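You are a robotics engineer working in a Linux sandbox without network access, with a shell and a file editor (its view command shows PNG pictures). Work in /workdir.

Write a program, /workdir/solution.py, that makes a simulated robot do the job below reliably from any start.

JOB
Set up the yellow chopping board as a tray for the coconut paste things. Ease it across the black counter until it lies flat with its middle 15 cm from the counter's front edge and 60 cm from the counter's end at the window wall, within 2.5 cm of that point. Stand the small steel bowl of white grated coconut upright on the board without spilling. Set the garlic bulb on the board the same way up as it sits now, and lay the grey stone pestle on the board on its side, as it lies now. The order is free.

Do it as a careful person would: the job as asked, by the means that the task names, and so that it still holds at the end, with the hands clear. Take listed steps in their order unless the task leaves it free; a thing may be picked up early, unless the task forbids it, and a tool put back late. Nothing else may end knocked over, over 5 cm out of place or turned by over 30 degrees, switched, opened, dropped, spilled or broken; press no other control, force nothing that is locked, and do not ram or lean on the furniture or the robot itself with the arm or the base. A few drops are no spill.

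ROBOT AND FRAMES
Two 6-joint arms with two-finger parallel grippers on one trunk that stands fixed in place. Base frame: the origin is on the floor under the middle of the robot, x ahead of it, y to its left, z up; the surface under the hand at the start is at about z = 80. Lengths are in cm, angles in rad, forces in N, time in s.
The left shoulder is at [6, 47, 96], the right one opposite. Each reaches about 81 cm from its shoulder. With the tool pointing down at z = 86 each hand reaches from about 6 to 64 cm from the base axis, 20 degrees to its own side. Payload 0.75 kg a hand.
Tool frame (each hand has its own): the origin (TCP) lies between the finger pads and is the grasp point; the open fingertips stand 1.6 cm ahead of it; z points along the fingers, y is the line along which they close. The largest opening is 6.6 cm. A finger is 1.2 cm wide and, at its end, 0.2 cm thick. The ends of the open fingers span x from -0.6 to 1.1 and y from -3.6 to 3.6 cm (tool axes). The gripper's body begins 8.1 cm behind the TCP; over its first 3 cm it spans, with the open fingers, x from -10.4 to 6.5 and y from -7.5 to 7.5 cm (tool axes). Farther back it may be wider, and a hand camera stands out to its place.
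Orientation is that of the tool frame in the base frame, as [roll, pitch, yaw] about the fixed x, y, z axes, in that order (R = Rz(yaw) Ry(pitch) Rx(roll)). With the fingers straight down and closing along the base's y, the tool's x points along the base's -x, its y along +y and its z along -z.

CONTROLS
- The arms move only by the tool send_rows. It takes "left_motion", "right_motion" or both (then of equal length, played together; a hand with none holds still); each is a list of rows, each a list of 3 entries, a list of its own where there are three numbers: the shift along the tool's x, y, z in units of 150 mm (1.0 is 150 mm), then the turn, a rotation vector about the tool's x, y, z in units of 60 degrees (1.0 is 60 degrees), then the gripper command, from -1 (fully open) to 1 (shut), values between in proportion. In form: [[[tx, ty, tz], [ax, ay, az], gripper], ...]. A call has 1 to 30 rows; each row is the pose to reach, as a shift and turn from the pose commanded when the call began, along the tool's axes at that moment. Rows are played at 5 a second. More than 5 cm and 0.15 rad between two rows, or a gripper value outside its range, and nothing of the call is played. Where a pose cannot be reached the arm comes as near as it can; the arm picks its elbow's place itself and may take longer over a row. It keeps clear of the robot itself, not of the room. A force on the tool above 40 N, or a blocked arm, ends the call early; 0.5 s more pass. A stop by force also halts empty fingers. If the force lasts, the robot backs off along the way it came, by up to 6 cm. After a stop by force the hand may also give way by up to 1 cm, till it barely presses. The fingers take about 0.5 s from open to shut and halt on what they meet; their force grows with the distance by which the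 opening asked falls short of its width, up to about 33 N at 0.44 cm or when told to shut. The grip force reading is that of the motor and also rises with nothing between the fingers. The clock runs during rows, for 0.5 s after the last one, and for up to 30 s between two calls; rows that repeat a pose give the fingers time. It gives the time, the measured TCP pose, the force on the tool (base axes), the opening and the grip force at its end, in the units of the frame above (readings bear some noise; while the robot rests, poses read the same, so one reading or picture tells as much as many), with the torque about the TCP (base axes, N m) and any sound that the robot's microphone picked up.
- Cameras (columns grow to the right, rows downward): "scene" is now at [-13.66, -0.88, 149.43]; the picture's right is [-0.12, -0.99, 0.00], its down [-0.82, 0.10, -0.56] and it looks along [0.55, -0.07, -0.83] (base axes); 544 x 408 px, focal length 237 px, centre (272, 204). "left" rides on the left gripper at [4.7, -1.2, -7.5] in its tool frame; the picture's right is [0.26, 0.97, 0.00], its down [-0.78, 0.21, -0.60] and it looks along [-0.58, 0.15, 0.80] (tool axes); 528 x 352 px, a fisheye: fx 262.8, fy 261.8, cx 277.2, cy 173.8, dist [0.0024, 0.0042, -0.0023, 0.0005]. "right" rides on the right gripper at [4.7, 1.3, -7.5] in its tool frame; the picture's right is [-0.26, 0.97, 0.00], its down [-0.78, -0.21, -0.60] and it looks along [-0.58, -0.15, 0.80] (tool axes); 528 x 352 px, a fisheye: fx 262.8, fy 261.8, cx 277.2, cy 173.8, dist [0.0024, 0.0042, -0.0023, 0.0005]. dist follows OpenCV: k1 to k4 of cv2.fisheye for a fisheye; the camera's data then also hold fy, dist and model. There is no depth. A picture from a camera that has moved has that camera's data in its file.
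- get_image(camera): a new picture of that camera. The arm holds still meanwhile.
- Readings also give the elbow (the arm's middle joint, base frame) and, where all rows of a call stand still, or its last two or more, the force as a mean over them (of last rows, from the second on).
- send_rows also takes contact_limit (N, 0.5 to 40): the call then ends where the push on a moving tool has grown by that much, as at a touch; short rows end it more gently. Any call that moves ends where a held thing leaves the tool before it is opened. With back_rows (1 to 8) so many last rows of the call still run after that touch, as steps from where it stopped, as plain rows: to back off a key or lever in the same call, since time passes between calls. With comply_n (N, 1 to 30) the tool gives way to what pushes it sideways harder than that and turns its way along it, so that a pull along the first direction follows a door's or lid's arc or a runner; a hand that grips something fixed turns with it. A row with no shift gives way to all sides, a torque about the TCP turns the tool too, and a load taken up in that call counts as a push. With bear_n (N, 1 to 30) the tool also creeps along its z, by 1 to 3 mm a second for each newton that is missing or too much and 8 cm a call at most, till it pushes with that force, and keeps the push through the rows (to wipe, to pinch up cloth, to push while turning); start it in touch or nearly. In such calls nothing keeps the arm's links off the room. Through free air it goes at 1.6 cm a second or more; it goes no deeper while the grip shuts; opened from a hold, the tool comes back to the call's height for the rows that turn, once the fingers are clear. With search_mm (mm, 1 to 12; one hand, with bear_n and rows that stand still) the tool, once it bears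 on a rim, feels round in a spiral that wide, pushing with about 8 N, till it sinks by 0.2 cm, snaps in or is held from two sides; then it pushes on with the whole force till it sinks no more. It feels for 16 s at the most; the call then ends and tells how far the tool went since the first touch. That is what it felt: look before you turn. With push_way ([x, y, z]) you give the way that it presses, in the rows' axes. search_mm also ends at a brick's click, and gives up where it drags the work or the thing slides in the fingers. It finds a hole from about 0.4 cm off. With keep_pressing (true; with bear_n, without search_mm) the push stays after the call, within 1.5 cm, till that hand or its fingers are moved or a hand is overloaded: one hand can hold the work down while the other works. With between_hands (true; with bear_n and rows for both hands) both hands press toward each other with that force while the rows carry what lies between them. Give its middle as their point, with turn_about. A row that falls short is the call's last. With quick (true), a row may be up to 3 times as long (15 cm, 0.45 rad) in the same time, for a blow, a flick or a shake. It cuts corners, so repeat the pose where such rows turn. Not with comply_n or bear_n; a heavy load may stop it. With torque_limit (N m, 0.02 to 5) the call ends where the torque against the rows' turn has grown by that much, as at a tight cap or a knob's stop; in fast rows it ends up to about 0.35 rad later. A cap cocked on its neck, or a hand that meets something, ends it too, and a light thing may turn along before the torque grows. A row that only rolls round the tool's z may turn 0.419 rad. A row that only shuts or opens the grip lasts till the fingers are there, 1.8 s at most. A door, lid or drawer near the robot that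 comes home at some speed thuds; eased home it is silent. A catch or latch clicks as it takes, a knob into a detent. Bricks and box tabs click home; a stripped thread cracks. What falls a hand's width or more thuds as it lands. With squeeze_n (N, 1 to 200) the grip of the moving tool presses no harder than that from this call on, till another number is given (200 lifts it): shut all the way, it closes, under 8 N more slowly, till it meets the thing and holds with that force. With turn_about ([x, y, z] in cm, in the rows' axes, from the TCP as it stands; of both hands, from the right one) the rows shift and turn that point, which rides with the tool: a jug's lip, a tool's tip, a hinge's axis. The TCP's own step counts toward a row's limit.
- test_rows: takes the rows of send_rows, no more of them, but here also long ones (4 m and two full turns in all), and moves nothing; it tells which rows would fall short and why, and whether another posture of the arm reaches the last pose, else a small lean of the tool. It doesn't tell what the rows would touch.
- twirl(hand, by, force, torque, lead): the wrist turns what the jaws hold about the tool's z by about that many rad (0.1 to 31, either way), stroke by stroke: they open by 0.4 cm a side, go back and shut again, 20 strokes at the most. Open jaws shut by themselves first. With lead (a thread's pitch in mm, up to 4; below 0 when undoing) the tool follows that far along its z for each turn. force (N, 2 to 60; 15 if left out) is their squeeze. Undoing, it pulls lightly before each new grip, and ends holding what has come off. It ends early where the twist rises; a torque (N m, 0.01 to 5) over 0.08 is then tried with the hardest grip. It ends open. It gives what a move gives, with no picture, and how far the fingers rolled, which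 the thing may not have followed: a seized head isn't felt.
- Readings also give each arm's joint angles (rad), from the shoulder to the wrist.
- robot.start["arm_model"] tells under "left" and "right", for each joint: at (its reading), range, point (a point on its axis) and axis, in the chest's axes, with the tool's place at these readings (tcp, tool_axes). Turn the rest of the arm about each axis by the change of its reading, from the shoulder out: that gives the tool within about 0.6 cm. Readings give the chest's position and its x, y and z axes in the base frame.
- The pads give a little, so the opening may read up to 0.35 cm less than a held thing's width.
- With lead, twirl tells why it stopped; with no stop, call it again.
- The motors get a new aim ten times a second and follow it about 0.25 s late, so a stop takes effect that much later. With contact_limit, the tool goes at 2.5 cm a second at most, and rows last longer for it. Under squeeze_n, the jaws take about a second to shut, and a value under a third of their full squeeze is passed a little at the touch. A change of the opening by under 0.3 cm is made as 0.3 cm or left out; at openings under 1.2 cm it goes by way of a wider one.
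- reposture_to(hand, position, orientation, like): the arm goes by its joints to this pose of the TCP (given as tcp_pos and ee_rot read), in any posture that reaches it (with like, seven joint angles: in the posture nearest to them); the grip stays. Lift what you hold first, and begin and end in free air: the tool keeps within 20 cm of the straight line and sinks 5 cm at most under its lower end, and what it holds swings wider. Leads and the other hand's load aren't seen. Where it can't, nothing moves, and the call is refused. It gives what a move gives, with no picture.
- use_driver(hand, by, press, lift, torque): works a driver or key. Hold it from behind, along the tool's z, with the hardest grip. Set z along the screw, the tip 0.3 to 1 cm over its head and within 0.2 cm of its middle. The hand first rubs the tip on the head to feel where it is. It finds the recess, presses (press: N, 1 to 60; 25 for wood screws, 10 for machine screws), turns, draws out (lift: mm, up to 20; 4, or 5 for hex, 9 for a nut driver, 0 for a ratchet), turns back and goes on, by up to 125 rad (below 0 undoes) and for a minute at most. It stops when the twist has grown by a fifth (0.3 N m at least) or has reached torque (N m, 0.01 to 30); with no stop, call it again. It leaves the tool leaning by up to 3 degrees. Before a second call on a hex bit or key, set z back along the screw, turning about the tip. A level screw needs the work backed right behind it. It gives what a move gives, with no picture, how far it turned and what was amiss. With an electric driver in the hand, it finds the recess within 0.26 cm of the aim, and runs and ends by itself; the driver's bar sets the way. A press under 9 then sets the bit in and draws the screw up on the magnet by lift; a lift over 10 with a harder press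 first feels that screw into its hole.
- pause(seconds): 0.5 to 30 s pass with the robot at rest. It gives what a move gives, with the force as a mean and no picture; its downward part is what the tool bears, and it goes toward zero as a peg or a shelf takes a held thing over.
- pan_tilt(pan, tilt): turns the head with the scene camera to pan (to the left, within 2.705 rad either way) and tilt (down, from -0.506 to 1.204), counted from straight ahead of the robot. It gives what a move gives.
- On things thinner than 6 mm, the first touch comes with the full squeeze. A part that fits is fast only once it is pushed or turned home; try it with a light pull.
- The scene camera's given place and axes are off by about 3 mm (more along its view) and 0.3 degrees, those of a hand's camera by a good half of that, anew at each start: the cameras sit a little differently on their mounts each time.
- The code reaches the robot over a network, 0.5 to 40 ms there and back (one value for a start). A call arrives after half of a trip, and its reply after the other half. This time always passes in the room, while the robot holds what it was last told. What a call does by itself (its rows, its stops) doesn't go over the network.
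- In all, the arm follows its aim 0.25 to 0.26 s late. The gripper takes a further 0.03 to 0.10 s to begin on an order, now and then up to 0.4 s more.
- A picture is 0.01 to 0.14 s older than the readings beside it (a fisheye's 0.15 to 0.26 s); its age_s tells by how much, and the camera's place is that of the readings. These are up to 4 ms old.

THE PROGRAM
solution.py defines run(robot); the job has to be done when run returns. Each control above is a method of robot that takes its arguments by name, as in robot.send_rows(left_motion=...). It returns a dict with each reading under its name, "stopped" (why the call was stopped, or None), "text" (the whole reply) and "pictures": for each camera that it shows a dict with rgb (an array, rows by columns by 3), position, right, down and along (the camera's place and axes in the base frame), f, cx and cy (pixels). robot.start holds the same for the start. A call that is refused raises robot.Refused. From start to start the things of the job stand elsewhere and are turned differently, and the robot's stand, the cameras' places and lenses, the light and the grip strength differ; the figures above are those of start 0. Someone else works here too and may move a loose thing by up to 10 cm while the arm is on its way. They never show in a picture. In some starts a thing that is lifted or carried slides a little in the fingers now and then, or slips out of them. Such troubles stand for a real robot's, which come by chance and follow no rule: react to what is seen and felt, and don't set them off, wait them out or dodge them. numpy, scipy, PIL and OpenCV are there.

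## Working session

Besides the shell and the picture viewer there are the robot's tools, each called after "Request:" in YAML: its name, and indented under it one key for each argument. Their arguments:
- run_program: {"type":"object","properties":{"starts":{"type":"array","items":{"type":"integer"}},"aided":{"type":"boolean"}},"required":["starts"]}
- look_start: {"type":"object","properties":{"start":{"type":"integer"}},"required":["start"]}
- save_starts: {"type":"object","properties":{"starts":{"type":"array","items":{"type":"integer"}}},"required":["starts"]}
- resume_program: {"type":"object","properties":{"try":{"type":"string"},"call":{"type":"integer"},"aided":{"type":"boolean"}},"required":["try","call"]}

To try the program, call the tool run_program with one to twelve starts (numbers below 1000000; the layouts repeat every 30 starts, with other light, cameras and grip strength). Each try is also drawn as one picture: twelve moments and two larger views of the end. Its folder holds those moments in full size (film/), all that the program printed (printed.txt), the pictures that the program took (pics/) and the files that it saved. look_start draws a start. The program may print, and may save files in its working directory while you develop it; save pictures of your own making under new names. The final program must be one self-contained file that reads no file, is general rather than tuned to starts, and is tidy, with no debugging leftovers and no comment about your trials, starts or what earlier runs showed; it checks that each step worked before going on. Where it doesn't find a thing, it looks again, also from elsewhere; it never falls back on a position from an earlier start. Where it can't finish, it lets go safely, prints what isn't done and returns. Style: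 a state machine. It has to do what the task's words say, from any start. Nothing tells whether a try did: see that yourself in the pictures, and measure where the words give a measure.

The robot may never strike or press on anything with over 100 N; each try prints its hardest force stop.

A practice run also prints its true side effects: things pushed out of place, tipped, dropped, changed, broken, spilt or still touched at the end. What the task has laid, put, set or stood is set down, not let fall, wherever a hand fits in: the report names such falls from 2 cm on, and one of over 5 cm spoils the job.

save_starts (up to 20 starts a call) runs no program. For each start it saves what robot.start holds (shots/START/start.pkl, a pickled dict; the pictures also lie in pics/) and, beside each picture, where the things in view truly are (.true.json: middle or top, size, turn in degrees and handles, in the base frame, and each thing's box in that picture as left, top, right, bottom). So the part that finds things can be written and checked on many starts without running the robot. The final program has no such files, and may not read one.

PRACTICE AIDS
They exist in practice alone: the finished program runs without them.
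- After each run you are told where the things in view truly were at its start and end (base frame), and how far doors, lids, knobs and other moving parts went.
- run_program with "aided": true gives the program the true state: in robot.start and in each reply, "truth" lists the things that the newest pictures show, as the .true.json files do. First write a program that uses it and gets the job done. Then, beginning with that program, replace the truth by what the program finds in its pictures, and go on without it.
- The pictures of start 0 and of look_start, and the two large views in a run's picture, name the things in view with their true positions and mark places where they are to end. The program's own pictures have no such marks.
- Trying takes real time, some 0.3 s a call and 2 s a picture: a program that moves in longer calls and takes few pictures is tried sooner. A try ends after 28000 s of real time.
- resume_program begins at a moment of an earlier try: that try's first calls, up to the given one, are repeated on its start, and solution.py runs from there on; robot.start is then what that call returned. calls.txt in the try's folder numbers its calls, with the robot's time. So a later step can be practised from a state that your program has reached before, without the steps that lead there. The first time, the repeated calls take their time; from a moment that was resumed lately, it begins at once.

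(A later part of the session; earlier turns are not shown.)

View /workdir/dev/m4.png

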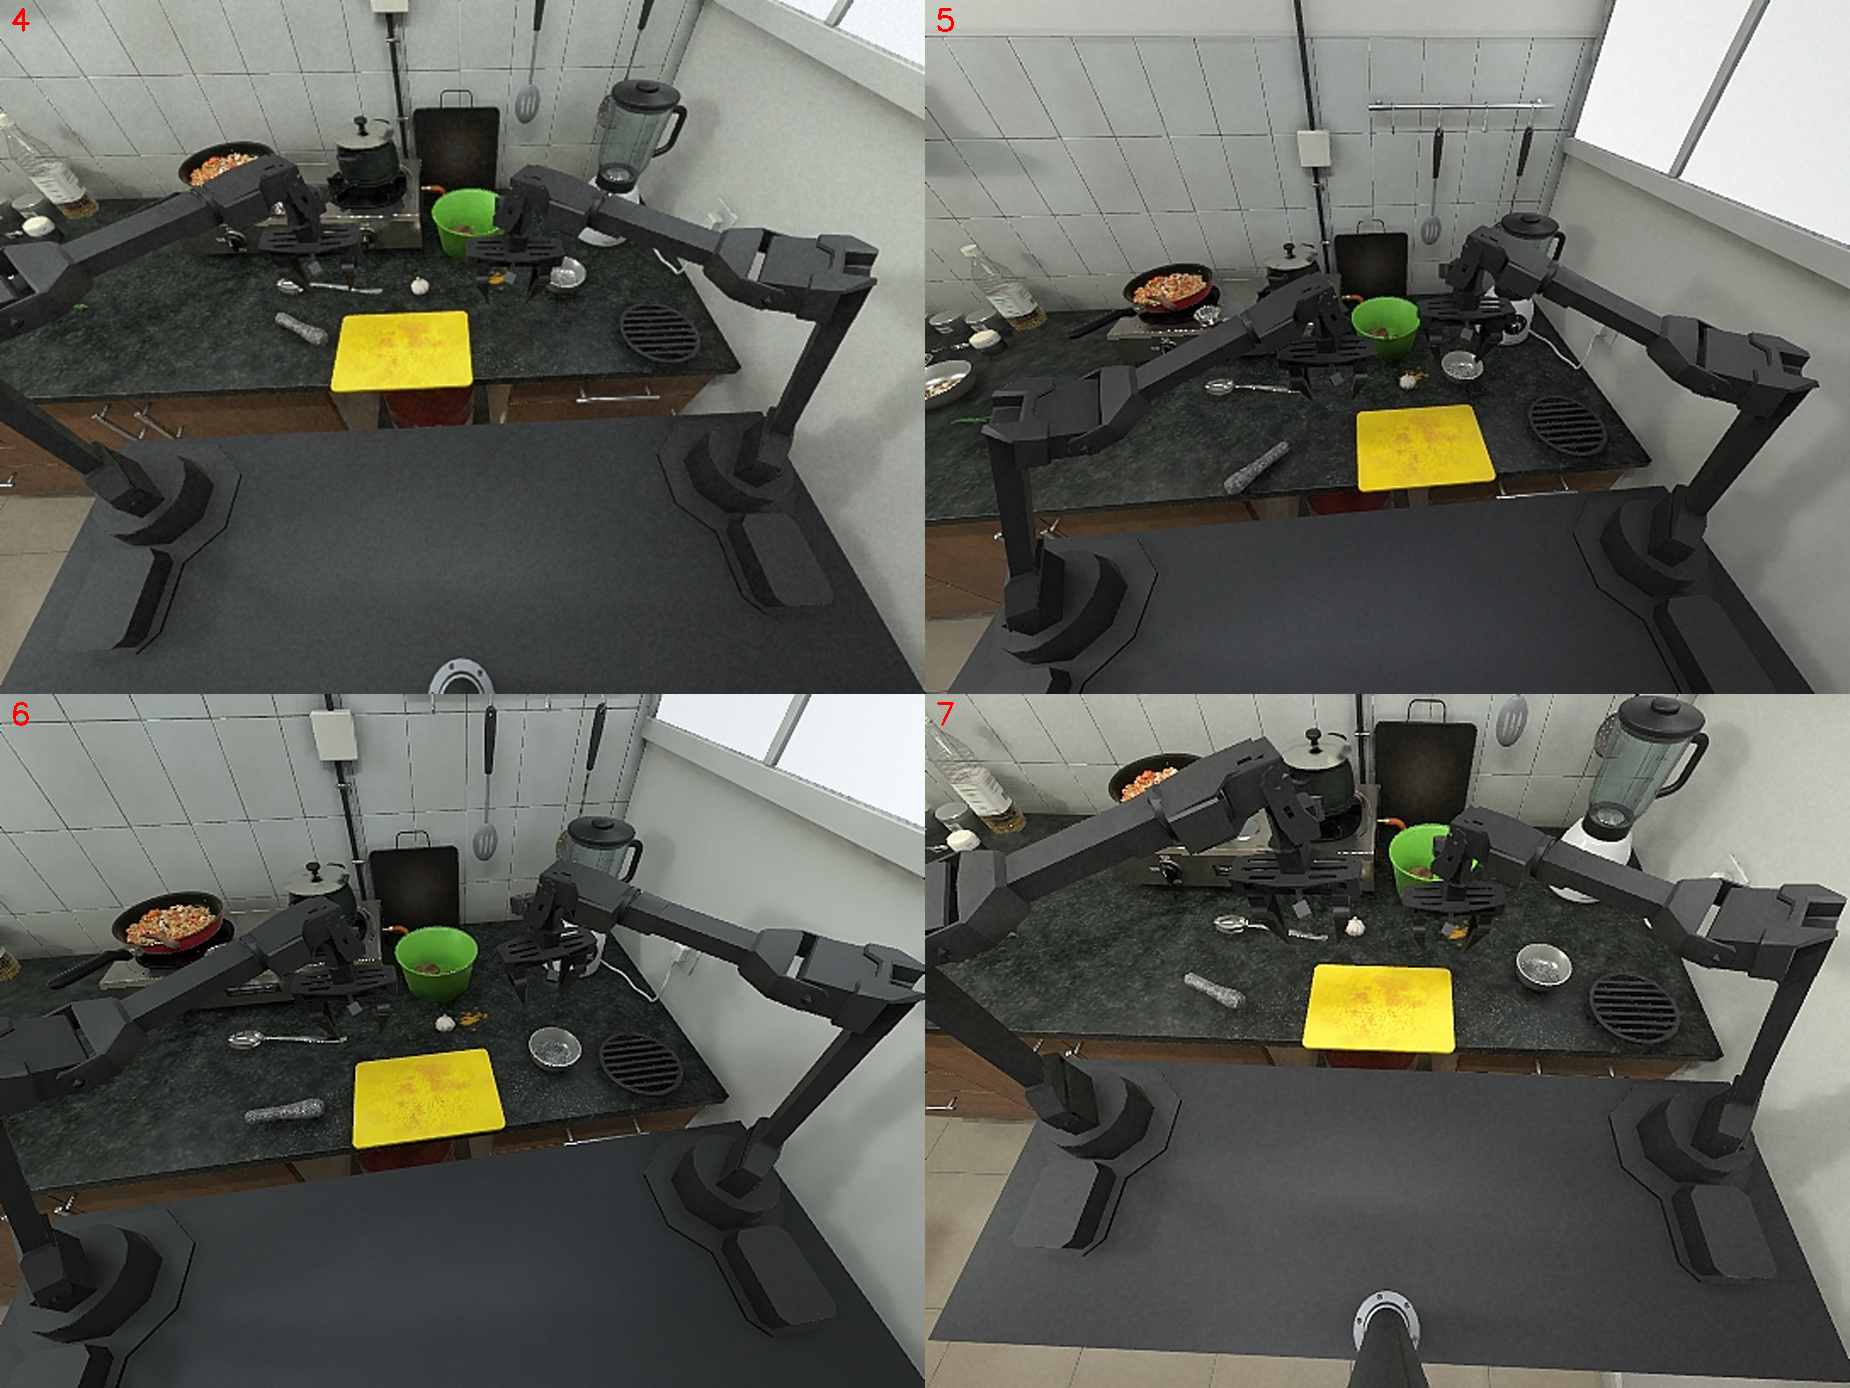

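View /workdir/runs/002_start1/pics/000_scene.png

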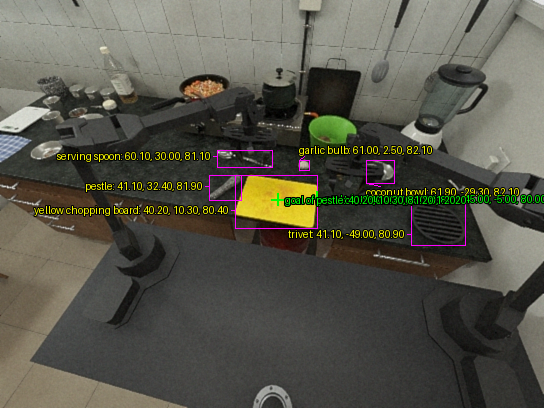

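```bash
cd /workdir; cat > dev/util.py <<'E'
import json,pickle,numpy as np,cv2
def truth(s):
    th={}
    for c in ['scene','left','right']:
        for t in json.load(open(f'/workdir/shots/{s}/pics/000_{c}.true.json'))['things']: th[t['name']]=t
    return th
def start(s): return pickle.load(open(f'/workdir/shots/{s}/start.pkl','rb'))
def loadpic(path):
    p=json.load(open(path[:-4]+'.json'))
    for k in ['position','right','down','along','dist']:
        if k in p: p[k]=np.array(p[k],float)
    p['rgb']=cv2.imread(path)[:,:,::-1].copy()
    return p
def proj(p,P):
    d=np.asarray(P,float)-p['position']
    x,y,z=d@p['right'],d@p['down'],d@p['along']
    if p.get('model')=='fisheye':
        r=np.hypot(x,y)+1e-9; th=np.arctan2(r,z); k=p['dist']
        td=th*(1+k[0]*th**2+k[1]*th**4+k[2]*th**6+k[3]*th**8)
        return np.stack([p['cx']+p['f']*td*x/r,p['cy']+p['fy']*td*y/r],-1)
    return np.stack([p['cx']+p['f']*x/z,p['cy']+p['f']*y/z],-1)
def ortho(p,x0,x1,y0,y1,z,res):
    xs=np.arange(x1,x0,-res); ys=np.arange(y1,y0,-res)
    X,Y=np.meshgrid(xs,ys,indexing='ij')
    uv=proj(p,np.stack([X,Y,np.full_like(X,z)],-1)).astype(np.float32)
    return cv2.remap(p['rgb'],uv[...,0],uv[...,1],cv2.INTER_CUBIC)
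def grid(ims,n):
    ims=list(ims)
    while len(ims)%n: ims.append(np.zeros_like(ims[0]))
    return np.vstack([np.hstack(ims[i:i+n]) for i in range(0,len(ims),n)])
E
python3 -c "
import sys; sys.path.insert(0,'dev')
from util import *
ims=[]
for s in [0,2,5,12]:
    p=start(s)['pictures']['scene']; t=truth(s)['counter front strip']['top']
    res=0.17
    o=ortho(p,10,85,-80,60,80,res)[:,:,::-1].copy()
    o=np.clip(255*(o/255.)**0.6,0,255).astype(np.uint8)
    u=int((60-(t[1]-105))/res); v=int((85-(t[0]-13))/res)
    for k in range(0,900,20):
        cv2.circle(o,(u,v-k),1,(0,0,255),-1); cv2.circle(o,(u-k,v),1,(0,0,255),-1)
    ims.append(o)
cv2.imwrite('dev/a.png',grid(ims,2))
"
```

```text
(no output)
```

View /workdir/dev/a.png

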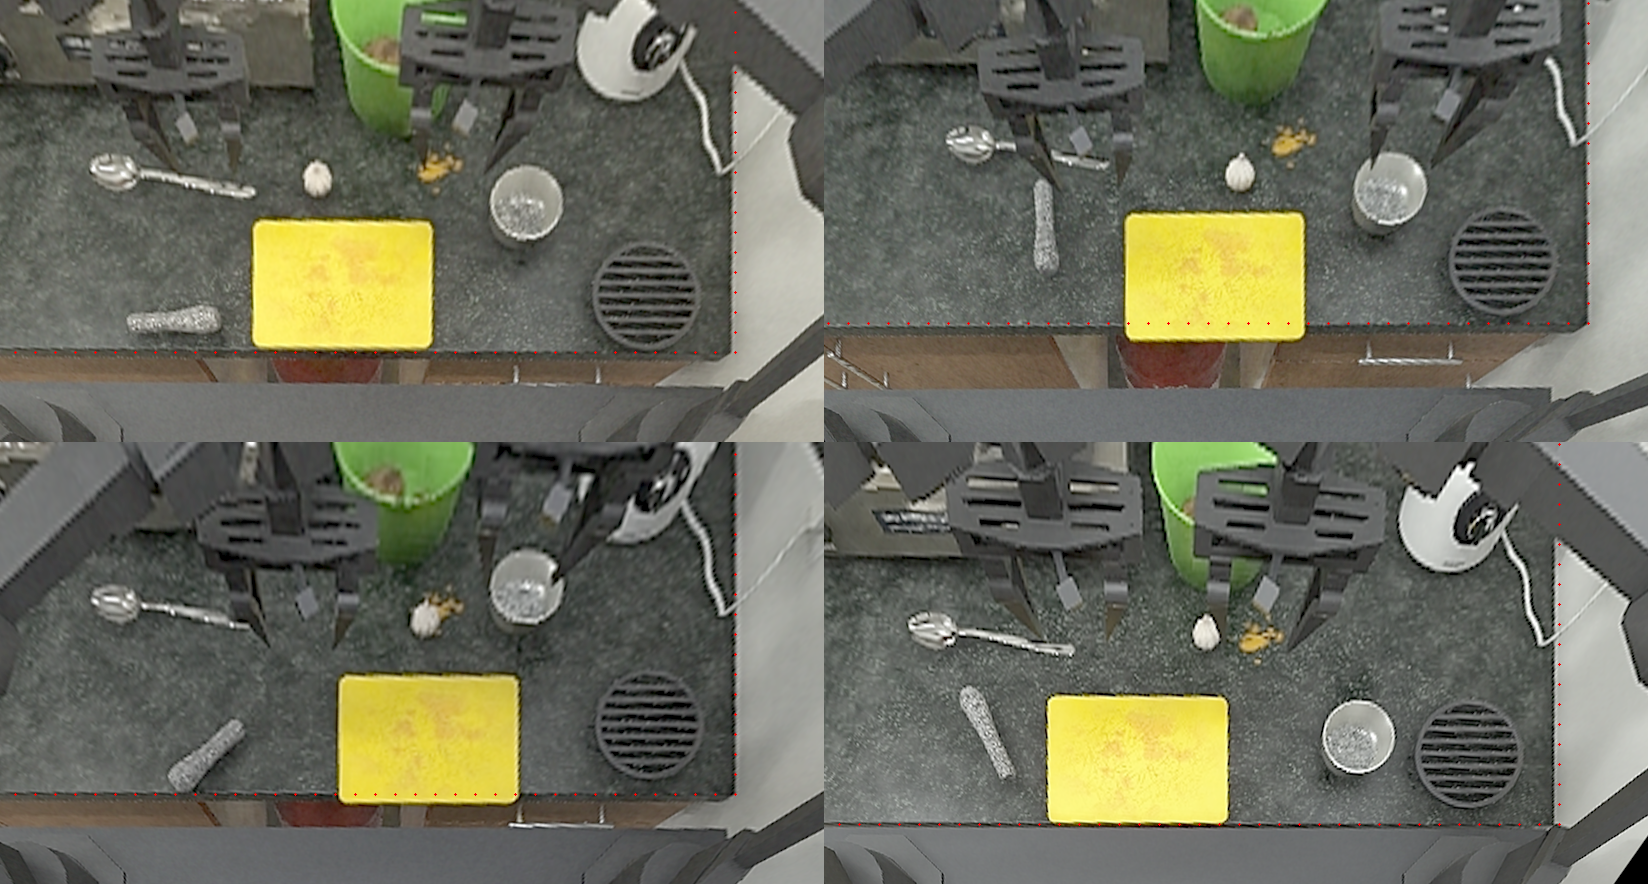

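```bash
cd /workdir; cat > dev/lib0.py <<'E'
import numpy as np, cv2, pickle
from scipy.spatial.transform import Rotation as Rot
np.set_printoptions(precision=2,suppress=True,linewidth=200)
DOWN=np.diag([-1.,1,-1])
def Rz(a): return Rot.from_rotvec([0,0,a]).as_matrix()
def Ry(a): return Rot.from_rotvec([0,a,0]).as_matrix()
def Rx(a): return Rot.from_rotvec([a,0,0]).as_matrix()
def ori(yaw,tilt=0,side=0): return Rz(np.radians(yaw))@Ry(-np.radians(tilt))@Rx(np.radians(side))@DOWN
class B:
    def __init__(s,robot):
        s.r=robot; s.last=robot.start; s.grip={'left':-1,'right':-1}; s.truth={}; s.note(robot.start)
        s.cmd={h:s.pose(h) for h in s.grip}
    def note(s,r):
        if 'left_tcp_pos' in r: s.last=r
        t=r.get('truth')
        if t:
            for x in (t['things'] if isinstance(t,dict) and 'things' in t else t):
                if isinstance(x,dict): s.truth[x['name']]=x
        return r
    def pose(s,h): return np.array(s.last[h+'_tcp_pos']),Rot.from_euler('xyz',s.last[h+'_ee_rot']).as_matrix()
    def move(s,tg,step=3.,turn=.1,hold=0,grip=None,**kw):
        n=1
        for h,(p,R) in tg.items():
            p0,R0=s.cmd[h]
            n=max(n,int(np.ceil(np.linalg.norm(p-p0)/step)),int(np.ceil(Rot.from_matrix(R0.T@R).magnitude()/turn)))
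        n=min(n,30-hold)
        a={}
        for h,(p,R) in tg.items():
            p0,R0=s.cmd[h]
            if grip is not None: s.grip[h]=grip
            d=R0.T@(np.array(p)-p0)/15; w=Rot.from_matrix(R0.T@R).as_rotvec()/np.radians(60)
            a[h+'_motion']=[[list(d*f),list(w*f),s.grip[h]] for f in list(np.arange(1,n+1)/n)+[1]*hold]
            s.cmd[h]=(np.array(p,float),R)
        r=s.note(s.r.send_rows(**a,**kw))
        for h in tg:
            p,R=s.pose(h)
            print(h,'t',r['time'],'cmd',s.cmd[h][0],'err',p-s.cmd[h][0],'rot',np.degrees(Rot.from_matrix(R@s.cmd[h][1].T).as_rotvec()),'F',r[h+'_ft_force'],'w',r[h+'_gripper_width'],r[h+'_finger_force'],'STOP' ,r['stopped'])
        return r
    def pic(s,c): return s.note(s.r.get_image(camera=c))['pictures'][c]
    def T(s,n): return np.array(s.truth[n]['centre'])
E
cat > dev/e1.py <<'E'
def run(robot):
    print(type(robot.start.get('truth')), str(robot.start.get('truth'))[:300])
    b=B(robot)
    r=b.move({'left':(np.array([32,47,102.]),ori(0)),'right':(np.array([32,-47,102.]),ori(0))})
    print(r['text']); print(r.keys(), r['pictures'].keys())
    r=robot.pan_tilt(pan=0,tilt=0.9); print(r['text'],r['pictures'].keys())
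    r=robot.get_image(camera='scene'); print(r['text']); b.note(r)
    bowl=b.T('coconut bowl'); g=b.T('garlic bulb'); pe=b.T('pestle')
    b.move({'left':(pe+[0,0,10],ori(-87)),'right':(bowl+[0,0,10],ori(0))})
    b.pic('left'); b.pic('right')
    b.move({'right':(bowl+[-8,0,4],ori(0,40))})
    b.pic('right')
    b.move({'left':(pe+[0,0,18],ori(-40))})
    b.move({'left':(g+[-5,4,8],ori(-40,30))})
    b.pic('left')
    b.pic('scene')
    b.move({'left':(g+[-3,2.5,3],ori(-40,30))})
    b.pic('left')
    b.move({'left':(np.array([40,30,95.]),ori(-30))})
    r=b.move({'left':(np.array([40,30,84.]),ori(-30))},grip=1)
    r=b.move({'left':(np.array([40,30,79.]),ori(-30))},step=.4,contact_limit=4)
    print(r['text'])
    b.pic('left'); b.pic('scene')
    b.cmd['left']=b.pose('left')
    r=b.move({'left':b.cmd['left']},hold=3)
    print(r['text'])
    r=b.move({'left':(b.cmd['left'][0]+[0,0,5],b.cmd['left'][1])},hold=3)
    r=robot.test_rows(left_motion=[[[-3,0,0],[0,0,0],1]]); print(r)
E
cat dev/lib0.py dev/e1.py > solution.py
```

```text
(no output)
```

Request:
run_program:
  starts: [0]
  aided: true

```text
start 0: the program ran to its end; ended at 25 s after 22 calls; force stops 0; side effects: none; picture: runs/003_start0/film.png
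truly, at the start (base frame, cm): yellow chopping board middle [35.7, 1.6, 80.4], turned 0.0 degrees; counter front strip top [38.0, 40.0, 80.0], turned -90.0 degrees; coconut bowl middle [46.5, -27.9, 82.1], turned 18.0 degrees; garlic bulb middle [52.7, 5.8, 82.1], turned -44.0 degrees; pestle middle [28.6, 29.4, 81.9], turned -87.0 degrees; serving spoon middle [52.6, 30.0, 81.1], turned 86.0 degrees; right burner knob middle [65.7, 20.6, 86.8], turned to 0.0 degrees (shut 0.0, open 180.0); green plastic basin middle [69.1, -7.5, 85.6], turned -90.0 degrees; small steel bowl middle [72.1, 43.4, 93.3], turned -90.0 degrees; trivet middle [33.6, -49.0, 80.9], turned -90.0 degrees; potato middle [71.3, -4.5, 82.5], turned -70.0 degrees; black cooking pot middle [82.4, 19.3, 100.2], turned -20.0 degrees
truly, at the end (base frame, cm): yellow chopping board middle [35.7, 1.6, 80.4], turned 0.0 degrees; counter front strip top [38.0, 40.0, 80.0], turned -90.0 degrees; coconut bowl middle [46.5, -27.9, 82.1], turned 18.0 degrees; garlic bulb middle [52.7, 5.8, 82.1], turned -44.0 degrees; pestle middle [28.6, 29.4, 81.9], turned -87.0 degrees; serving spoon middle [52.6, 30.0, 81.1], turned 86.0 degrees; trivet middle [33.6, -49.0, 80.9], turned -90.0 degrees; right burner knob middle [65.7, 20.6, 86.8], turned to 0.0 degrees (shut 0.0, open 180.0); grocery cupboard drawer middle [54.3, -40.0, 67.8], slid to 0.0 (shut 0.0, open 59.5); blender speed dial middle [65.7, -46.0, 88.5], turned to 0.0 degrees (shut 0.0, open 120.0); small steel bowl middle [72.1, 43.4, 93.3], turned -90.0 degrees; left burner knob middle [65.7, 55.0, 86.8], turned to 0.0 degrees (shut 0.0, open 180.0); green plastic basin middle [69.1, -7.5, 85.6], turned -90.0 degrees; potato middle [71.3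, -4.5, 82.5], turned -70.0 degrees; blender plug middle [55.0, -63.8, 96.0], turned -180.0 degrees; blender cord middle [64.6, -58.7, 82.4]
truly, parts that move: right burner knob turns from 0 (shut) to 180 (open) degrees: 0 at the start, 0 to 0 on the way, 0 at the end; blender speed dial turns from 0 (shut) to 120 (open) degrees: 0 at the start, 0 to 0 on the way, 0 at the end; left burner knob turns from 0 (shut) to 180 (open) degrees: 0 at the start, 0 to 0 on the way, 0 at the end; grocery cupboard drawer slides from 0 (shut) to 595 (open) mm: 0 at the start, 0 to 0 on the way, 0 at the end
 'yellow chopping board', 'centre': [35.7, 1.6, 80.4], 'size': [21.0, 30.0, 0.9], 'yaw': 0.0, 'tilt': 0, 'foot_top_z': [80.0, 80.9]}, {'name': 'counter front strip', 'top': [38.0, 40.0, 80.0], 'size': [116.0, 22.0], 'yaw': -90.0}, {'name': 'coconut bowl', 'centre': [46.5, -27.9, 82.1], 'size': [11.0, 10.7, 4.2], 'yaw': 18.0, 'tilt': 0, 'foot_top_z': [80.0, 84.2]}, {'name': 'garlic bulb', 'centre': [52.7, 5.8, 82.1], 'size': [4.5, 4.5, 4.1], 'yaw': -44.0, 'tilt': 0, 'foot_top_z': [80.0, 84.1]}, {'name': 'pestle', 'centre': [28.6, 29.4, 81.9], 'size': [15.1, 3.9, 3.9], 'yaw': -87.0, 'tilt': 0, 'foot_top_z': [80.0, 83.9], 'handles': [[28.5, 32.4, 81.6]]}, {'name': 'serving spoon', 'centre': [52.6, 30.0, 81.1], 'size': [26.8, 5.7, 2.1], 'yaw': 86.0, 'tilt': 0, 'foot_top_z': [80.0, 82.2], 'handles': [[52.4, 26.3, 81.0]]}, {'name': 'trivet', 'centre': [33.6, -49.0, 80.9], 'size': [18.0, 18.0, 1.8], 'yaw': -90.0, 'tilt': 0, 'foot_top_z': [80.0, 81.8]}, {'name': 'right burner knob', 'centre': [65.7, 20.6, 86.8], 'handles': [[64.6, 20.6, 86.8]], 'moves': 'turns', 'axis': [-1.0, 0.0, 0.0], 'pivot': [66.7, 20.6, 86.8], 'now': 0.0, 'shut_open': [0.0, 180.0]}, {'name': 'grocery cupboard drawer',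 'centre': [54.3, -40.0, 67.8], 'handles': [[24.2, -40.0, 69.7]], 'moves': 'slides', 'axis': [-1.0, 0.0, 0.0], 'now': 0.0, 'shut_open': [0.0, 59.5]}, {'name': 'blender speed dial', 'centre': [65.7, -46.0, 88.5], 'handles': [[65.8, -46.0, 88.5]], 'moves': 'turns', 'axis': [1.0, 0.0, -0.06], 'pivot': [66.9, -46.0, 88.4], 'now': 0.0, 'shut_open': [0.0, 120.0]}, {'name': 'small steel bowl', 'centre': [72.1, 43.4, 93.3], 'size': [6.9, 6.7, 3.0], 'yaw': -90.0, 'tilt': 1, 'foot_top_z': [91.7, 94.8]}, {'name': 'left burner knob', 'centre': [65.7, 55.0, 86.8], 'handles': [[64.6, 55.0, 86.8]], 'moves': 'turns', 'axis': [-1.0, 0.0, 0.0], 'pivot': [66.7, 55.0, 86.8], 'now': 0.0, 'shut_open': [0.0, 180.0]}, {'name': 'green plastic basin', 'centre': [69.1, -7.5, 85.6], 'size': [20.8, 20.3, 11.2], 'yaw': -90.0, 'tilt': 0, 'foot_top_z': [80.0, 91.2]}, {'name': 'potato', 'centre': [71.3, -4.5, 82.5], 'size': [7.3, 5.3, 4.2], 'yaw': -70.0, 'tilt': 0, 'foot_top_z': [80.4, 84.6]}, {'name': 'blender plug', 'centre': [55.0, -63.8, 96.0], 'size': [3.6, 4.0, 4.3], 'yaw': -180.0, 'tilt': 90, 'foot_top_z': [94.0, 98.0]}, {'name': 'blender cord', 'centre': [64.6, -58.7, 82.4], 'corners': [[81.8, -51.0, 82.0], [81.8, -51.0, 82.0], [54.1, -62.1, 83.1], [54.3, -62.5, 86.7]], 'top_z': 93.0}], 'pictures': {}}
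```

```bash
cd /workdir; ls runs/003_start0 runs/003_start0/pics runs/003_start0/film; cut -c1-330 runs/003_start0/printed.txt; cat runs/003_start0/calls.txt | cut -c1-200 | head -8
```

```text
runs/003_start0:
calls.txt
film
film.png
pics
printed.txt
solution.py

runs/003_start0/film:
00_0s.png
01_4s.png
02_4s.png
03_10s.png
04_10s.png
05_15s.png
06_15s.png
07_22s.png
08_22s.png
09_22s.png
10_22s.png
11_25s.png

runs/003_start0/pics:
000_left.json
000_left.png
000_right.json
000_right.png
000_scene.json
000_scene.png
003_scene.json
003_scene.png
005_left.json
005_left.png
006_right.json
006_right.png
009_right.json
009_right.png
012_left.json
012_left.png
013_scene.json
013_scene.png
015_left.json
015_left.png
020_left.json
020_left.png
021_scene.json
021_scene.png
<class 'list'> [{'name': 'yellow chopping board', 'centre': [35.7, 1.6, 80.4], 'size': [21.0, 30.0, 0.9], 'yaw': 0.0, 'tilt': 0, 'foot_top_z': [80.0, 80.9]}, {'name': 'counter front strip', 'top': [38.0, 40.0, 80.0], 'size': [116.0, 22.0], 'yaw': -90.0}, {'name': 'coconut bowl', 'centre': [46.5, -27.9, 82.1], 'siz
left t 3.1 cmd [ 32.  47. 102.] err [ 0.11 -0.1  -0.39] rot [-0.72  0.57  0.09] F [13.0, -0.2, 3.1] w 6.59 0.1 STOP None
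right t 3.1 cmd [ 32. -47. 102.] err [-0.05  0.06 -0.4 ] rot [0.66 0.8  0.09] F [12.8, 1.5, 4.6] w 6.59 0.3 STOP None
time: 3.1
left_tcp_pos: [32.11, 46.9, 101.61]
left_ee_rot: [-3.129, -0.01, -3.14]
left_ft_force: [13.0, -0.2, 3.1]
left_torque: [0.09, 0.02, 0.01]
left_gripper_width: 6.59
left_finger_force: 0.1
left_joint angles: [-0.005, -0.304, 0.0, 2.037, 0.012, 1.421, -0.007]
left_elbow: [2.71, 47.0, 126.42]
right_tcp_pos: [31.95, -46.94, 101.6]
right_ee_rot: [3.13, -0.014, -3.14]
right_ft_force: [12.8, 1.5, 4.6]
right_torque: [-0.13, 0.46, 0.0]
right_gripper_width: 6.59
right_finger_force: 0.3
right_joint angles: [-0.007, -0.305, 0.0, 2.039, 0.012, 1.424, -0.01]
right_elbow: [2.71, -47.0, 126.4]
left joints allow a turn about the tool's z of: [2.967, -2.967]
right joints allow a turn about the tool's z of: [2.967, -2.967]
chest position: [-0.02, -0.0, 96.0]
chest axes: [[1.0, 0.0, 0.0], [0.0, 1.0, 0.0], [0.0, 0.0, 1.0]]
head pan, tilt: [-0.124, 0.979]
dict_keys(['stopped', 'text', 'time', 'left_tcp_pos', 'left_ee_rot', 'left_ft_force', 'left_torque', 'left_gripper_width', 'left_finger_force', 'left_joint angles', 'left_elbow', 'right_tcp_pos', 'right_ee_rot', 'right_ft_force', 'right_torque', 'right_gripper_width', 'right_finger_force', 'right_joint angles', 'right_elbow', "l
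time: 4.2
left_tcp_pos: [32.03, 46.92, 101.65]
left_ee_rot: [-3.129, -0.009, -3.14]
left_ft_force: [12.2, -0.1, 3.4]
left_torque: [0.08, 0.21, -0.03]
left_gripper_width: 6.59
left_finger_force: 0.0
left_joint angles: [-0.005, -0.307, 0.0, 2.039, 0.012, 1.421, -0.007]
left_elbow: [2.6, 46.99, 126.41]
right_tcp_pos: [31.94, -46.97, 101.59]
right_ee_rot: [3.13, -0.014, -3.14]
right_ft_force: [11.8, 1.8, 3.9]
right_torque: [-0.13, 0.42, 0.01]
right_gripper_width: 6.59
right_finger_force: 0.1
right_joint angles: [-0.007, -0.305, 0.0, 2.039, 0.012, 1.424, -0.01]
right_elbow: [2.71, -47.0, 126.4]
chest position: [-0.02, -0.0, 96.0]
chest axes: [[1.0, 0.0, 0.0], [0.0, 1.0, 0.0], [0.0, 0.0, 1.0]]
head pan, tilt: [-0.002, 0.901] dict_keys([])
taken
left t 8.2 cmd [28.6 29.4 91.9] err [-0.2   0.14  0.29] rot [-0.17 -0.1   0.28] F [-8.1, 6.6, 0.6] w 6.59 0.1 STOP None
right t 8.2 cmd [ 46.5 -27.9  92.1] err [-0.15 -0.04  0.25] rot [ 0.61 -0.   -0.09] F [-14.5, -7.8, -1.7] w 6.59 0.1 STOP None
right t 10.1 cmd [ 38.5 -27.9  86.1] err [ 0.1   0.2  -0.25] rot [ 0.38  0.63 -0.69] F [8.4, 6.5, -4.7] w 6.59 0.0 STOP None
left t 12.5 cmd [28.6 29.4 99.9] err [-0.06  0.08 -0.68] rot [ 0.43  0.83 -0.08] F [2.6, -0.8, -8.0] w 6.59 0.0 STOP None
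left t 15.0 cmd [47.7  9.8 90.1] err [-0.22  0.41  0.42] rot [0.46 0.11 0.25] F [-10.5, 10.4, 1.8] w 6.59 0.2 STOP None
left t 16.0 cmd [49.7  8.3 85.1] err [-0.05  0.03  0.33] rot [0.27 0.04 0.02] F [-12.4, 9.6, 3.9] w 6.59 0.1 STOP None
left t 18.3 cmd [40. 30. 95.] err [ 0.3  -0.19 -0.75] rot [-0.14  0.74  0.12] F [13.7, -8.0, -2.1] w 6.59 0.0 STOP None
left t 19.6 cmd [40. 30. 84.] err [ 0.27 -0.17  0.87] rot [-0.73 -0.51 -0.  ] F [1.5, -1.4, 5.3] w 0.0 26.3 STOP None
left t 22.1 cmd [40. 30. 79.] err [ 0.36 -0.2   2.65] rot [-0.78 -0.61  0.11] F [1.7, 0.0, 1.5] w 0.0 25.7 STOP stopped in row 10 (left hand): the force on the tool changed by as much as was asked; the commanded pose now lies on the row's line, as far along as the tool got
time: 22.1
left_tcp_pos: [40.36, 29.8, 81.65]
left_ee_rot: [-3.135, 0.016, 2.62]
left_ft_force: [1.7, 0.0, 1.5]
left_torque: [-0.04, -0.24, -0.08]
left_gripper_width: 0.0
left_finger_force: 25.7
left_joint angles: [0.459, 0.358, 0.0, 1.958, 0.01, 0.81, -0.072]
left_elbow: [20.4, 39.91, 121.99]
right_tcp_pos: [38.41, -27.8, 85.81]
right_ee_rot: [-3.14, 0.691, 3.14]
right_ft_force: [-2.0, -1.9, -0.9]
right_torque: [-0.04, -0.05, 0.03]
right_gripper_width: 6.59
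right_finger_force: 0.2
right_joint angles: [0.773, 0.117, 0.0, 2.377, -1.34, 0.476, 1.96]
right_elbow: [12.7, -40.42, 125.1]
left joints allow a turn about the tool's z of: [2.967, -3.142]
chest position: [-0.03, -0.01, 96.0]
chest axes: [[1.0, 0.0, 0.0001], [0.0, 1.0, 0.0001], [-0.0001, -0.0001, 1.0]]
head pan, tilt: [-0.002, 0.901]
stopped in row 10 (left hand): the force on the tool changed by as much as was asked; the commanded pose now lies on the row's line, as far along as the tool got
left t 23.5 cmd [40.36 29.8  81.65] err [-0.01  0.    0.  ] rot [0. 0. 0.] F [1.6, -1.1, 0.6] w 0.0 25.6 STOP None
time: 23.5
left_tcp_pos: [40.35, 29.8, 81.65]
left_ee_rot: [-3.135, 0.016, 2.62]
left_ft_force: [1.6, -1.1, 0.6]
left_mean force: [1.78, -0.4, 0.87]
left_torque: [0.01, -0.03, -0.04]
left_gripper_width: 0.0
left_finger_force: 25.6
left_joint angles: [0.461, 0.358, 0.0, 1.96, 0.01, 0.81, -0.072]
left_elbow: [20.4, 39.91, 121.99]
right_tcp_pos: [38.42, -27.8, 85.82]
right_ee_rot: [-3.14, 0.691, 3.14]
right_ft_force: [-1.7, -1.1, -0.3]
right_mean force: [-1.39, -1.27, -0.59]
right_torque: [-0.05, -0.08, -0.01]
right_gripper_width: 6.59
right_finger_force: 0.1
right_joint angles: [0.773, 0.117, 0.0, 2.375, -1.34, 0.476, 1.96]
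right_elbow: [12.7, -40.42, 125.1]
left joints allow a turn about the tool's z of: [2.967, -3.142]
chest position: [-0.02, -0.0, 96.0]
chest axes: [[1.0, 0.0, 0.0], [0.0, 1.0, 0.0], [0.0, 0.0, 1.0]]
head pan, tilt: [-0.002, 0.901]
left t 25.0 cmd [40.36 29.8  86.65] err [-0.43  0.22 -1.15] rot [ 0.61  1.3  -0.  ] F [0.2, 0.0, -9.7] w 0.0 25.6 STOP None
{'stopped': None, 'text': 'left hand would fall short: row 1 (row 1: joint 2 at its end (1 is at the shoulder); short by 23.4 cm and 0.0 rad; no clear posture reaches the last pose from here)', 'left hand would fall short': 'row 1 (row 1: joint 2 at its end (1 is at the shoulder); short by 23.4 cm and 0.0 rad; no clear posture r
1 3.1 s send_rows
2 4.2 s pan_tilt
3 4.2 s get_image
4 8.2 s send_rows
5 8.2 s get_image
6 8.2 s get_image
7 10.1 s send_rows
8 10.2 s get_image
```

```bash
cd /workdir; cat > dev/show.py <<'E'
import sys,cv2,numpy as np
sys.path.insert(0,'/workdir/dev')
from util import grid
# show.py scale ncol files...
sc=float(sys.argv[1]); n=int(sys.argv[2]); ims=[]
for f in sys.argv[3:]:
    im=cv2.imread(f); im=cv2.resize(im,None,fx=sc,fy=sc,interpolation=cv2.INTER_CUBIC if sc>1 else cv2.INTER_AREA)
    cv2.putText(im,f.split('/')[-1][:-4],(5,18),0,.55,(0,0,255),2); ims.append(im)
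H=max(i.shape[0] for i in ims); W=max(i.shape[1] for i in ims)
ims=[np.pad(i,((0,H-i.shape[0]),(0,W-i.shape[1]),(0,0))) for i in ims]
cv2.imwrite('/workdir/dev/a.png',grid(ims,n))
E
cd runs/003_start0/pics; python3 /workdir/dev/show.py 1.2 3 003_scene.png 005_left.png 006_right.png 009_right.png 012_left.png 013_scene.png 015_left.png 020_left.png 021_scene.png
```

```text
(no output)
```

View /workdir/dev/a.png

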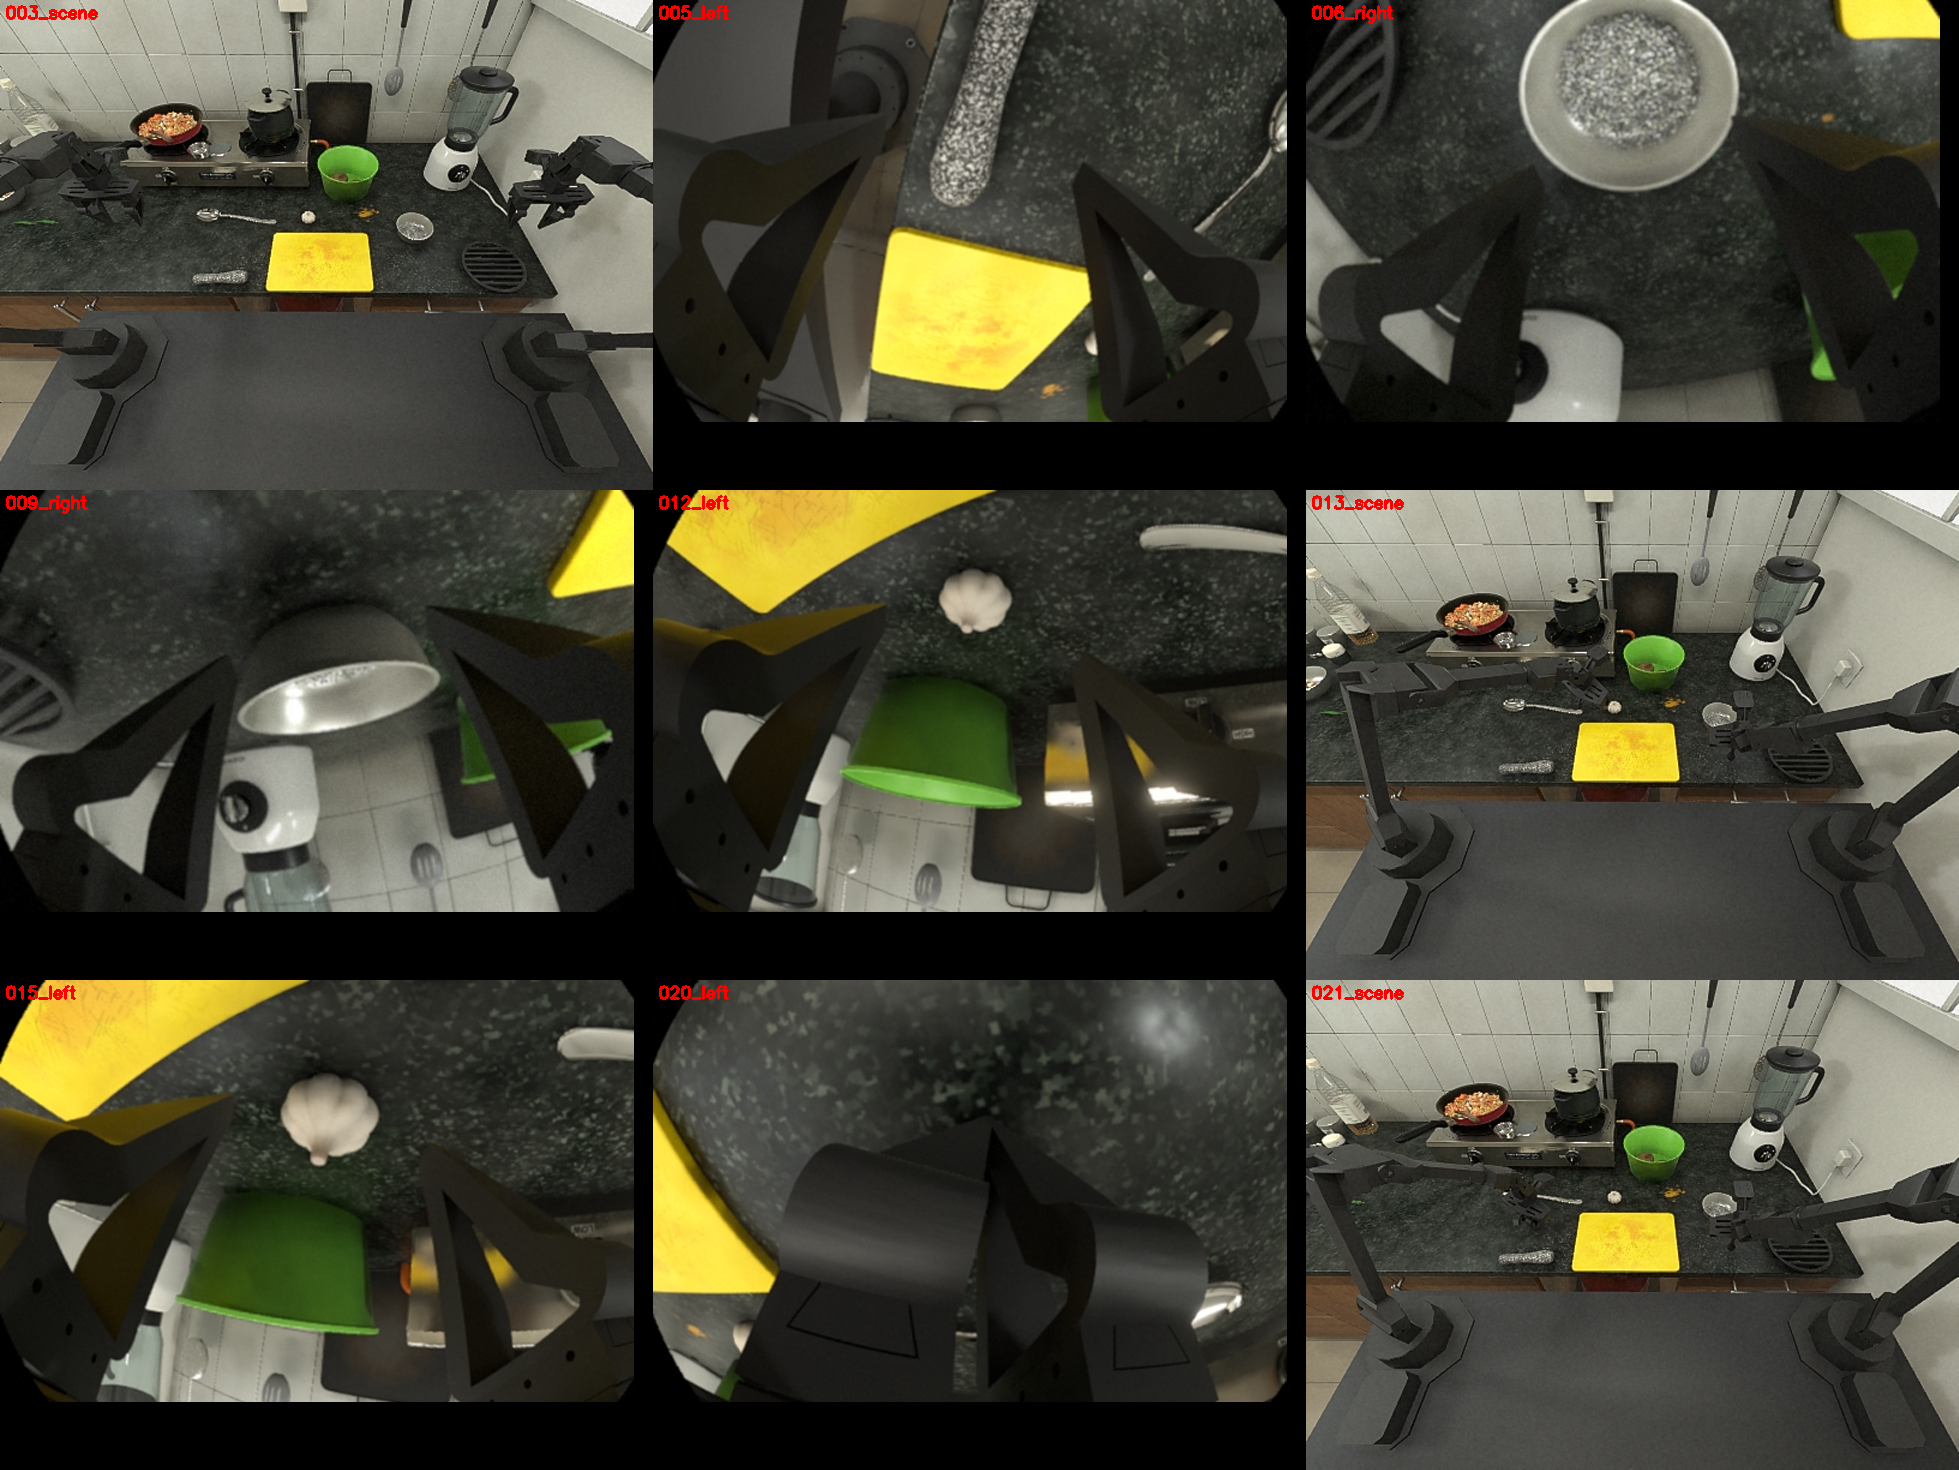

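```bash
cd /workdir; cat > dev/ov.py <<'E'
import sys; sys.path.insert(0,'/workdir/dev')
from util import *
def overlay(p,th,sc=1.5):
    im=cv2.resize(p['rgb'][:,:,::-1],None,fx=sc,fy=sc,interpolation=cv2.INTER_CUBIC)
    im=np.clip(255*(im/255.)**0.7,0,255).astype(np.uint8)
    def dots(P,c=(0,0,255)):
        for u,v in proj(p,P):
            if abs(u)<2000 and abs(v)<2000: cv2.circle(im,(int((u+.5)*sc),int((v+.5)*sc)),1,c,-1)
    a=np.linspace(0,2*np.pi,40)
    def ring(c,r,z): return np.stack([c[0]+r*np.cos(a),c[1]+r*np.sin(a),z+0*a],-1)
    t=th['yellow chopping board']; c=t['centre']; y=np.radians(t['yaw']); R=np.array([[np.cos(y),-np.sin(y)],[np.sin(y),np.cos(y)]])
    s=np.linspace(-1,1,30); o=np.ones(30)
    q=np.vstack([np.c_[s,o],np.c_[s,-o],np.c_[o,s],np.c_[-o,s]])*[10.5,15]@R.T+c[:2]
    dots(np.c_[q,np.full(len(q),80.9)])
    c=th['coconut bowl']['centre']; dots(ring(c,5.45,c[2]+2.1)); dots(ring(c,3.5,c[2]-2.1),(0,255,0))
    c=th['garlic bulb']['centre']; dots(ring(c,2.25,c[2]-.5)); dots(np.array([[c[0],c[1],c[2]+2.05]]),(0,255,0))
    t=th['pestle']; c=np.array(t['centre']); y=np.radians(t['yaw']); dots(c+np.linspace(-7.5,7.5,16)[:,None]*[np.cos(y),np.sin(y),0])
    return im
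if __name__=='__main__':
    th=truth(int(sys.argv[1]))
    cv2.imwrite('/workdir/dev/a.png',grid([overlay(loadpic(f),th) for f in sys.argv[2:]],2))
E
cd runs/003_start0/pics; python3 /workdir/dev/ov.py 0 005_left.png 006_right.png 009_right.png 015_left.png
```

```text
(no output)
```

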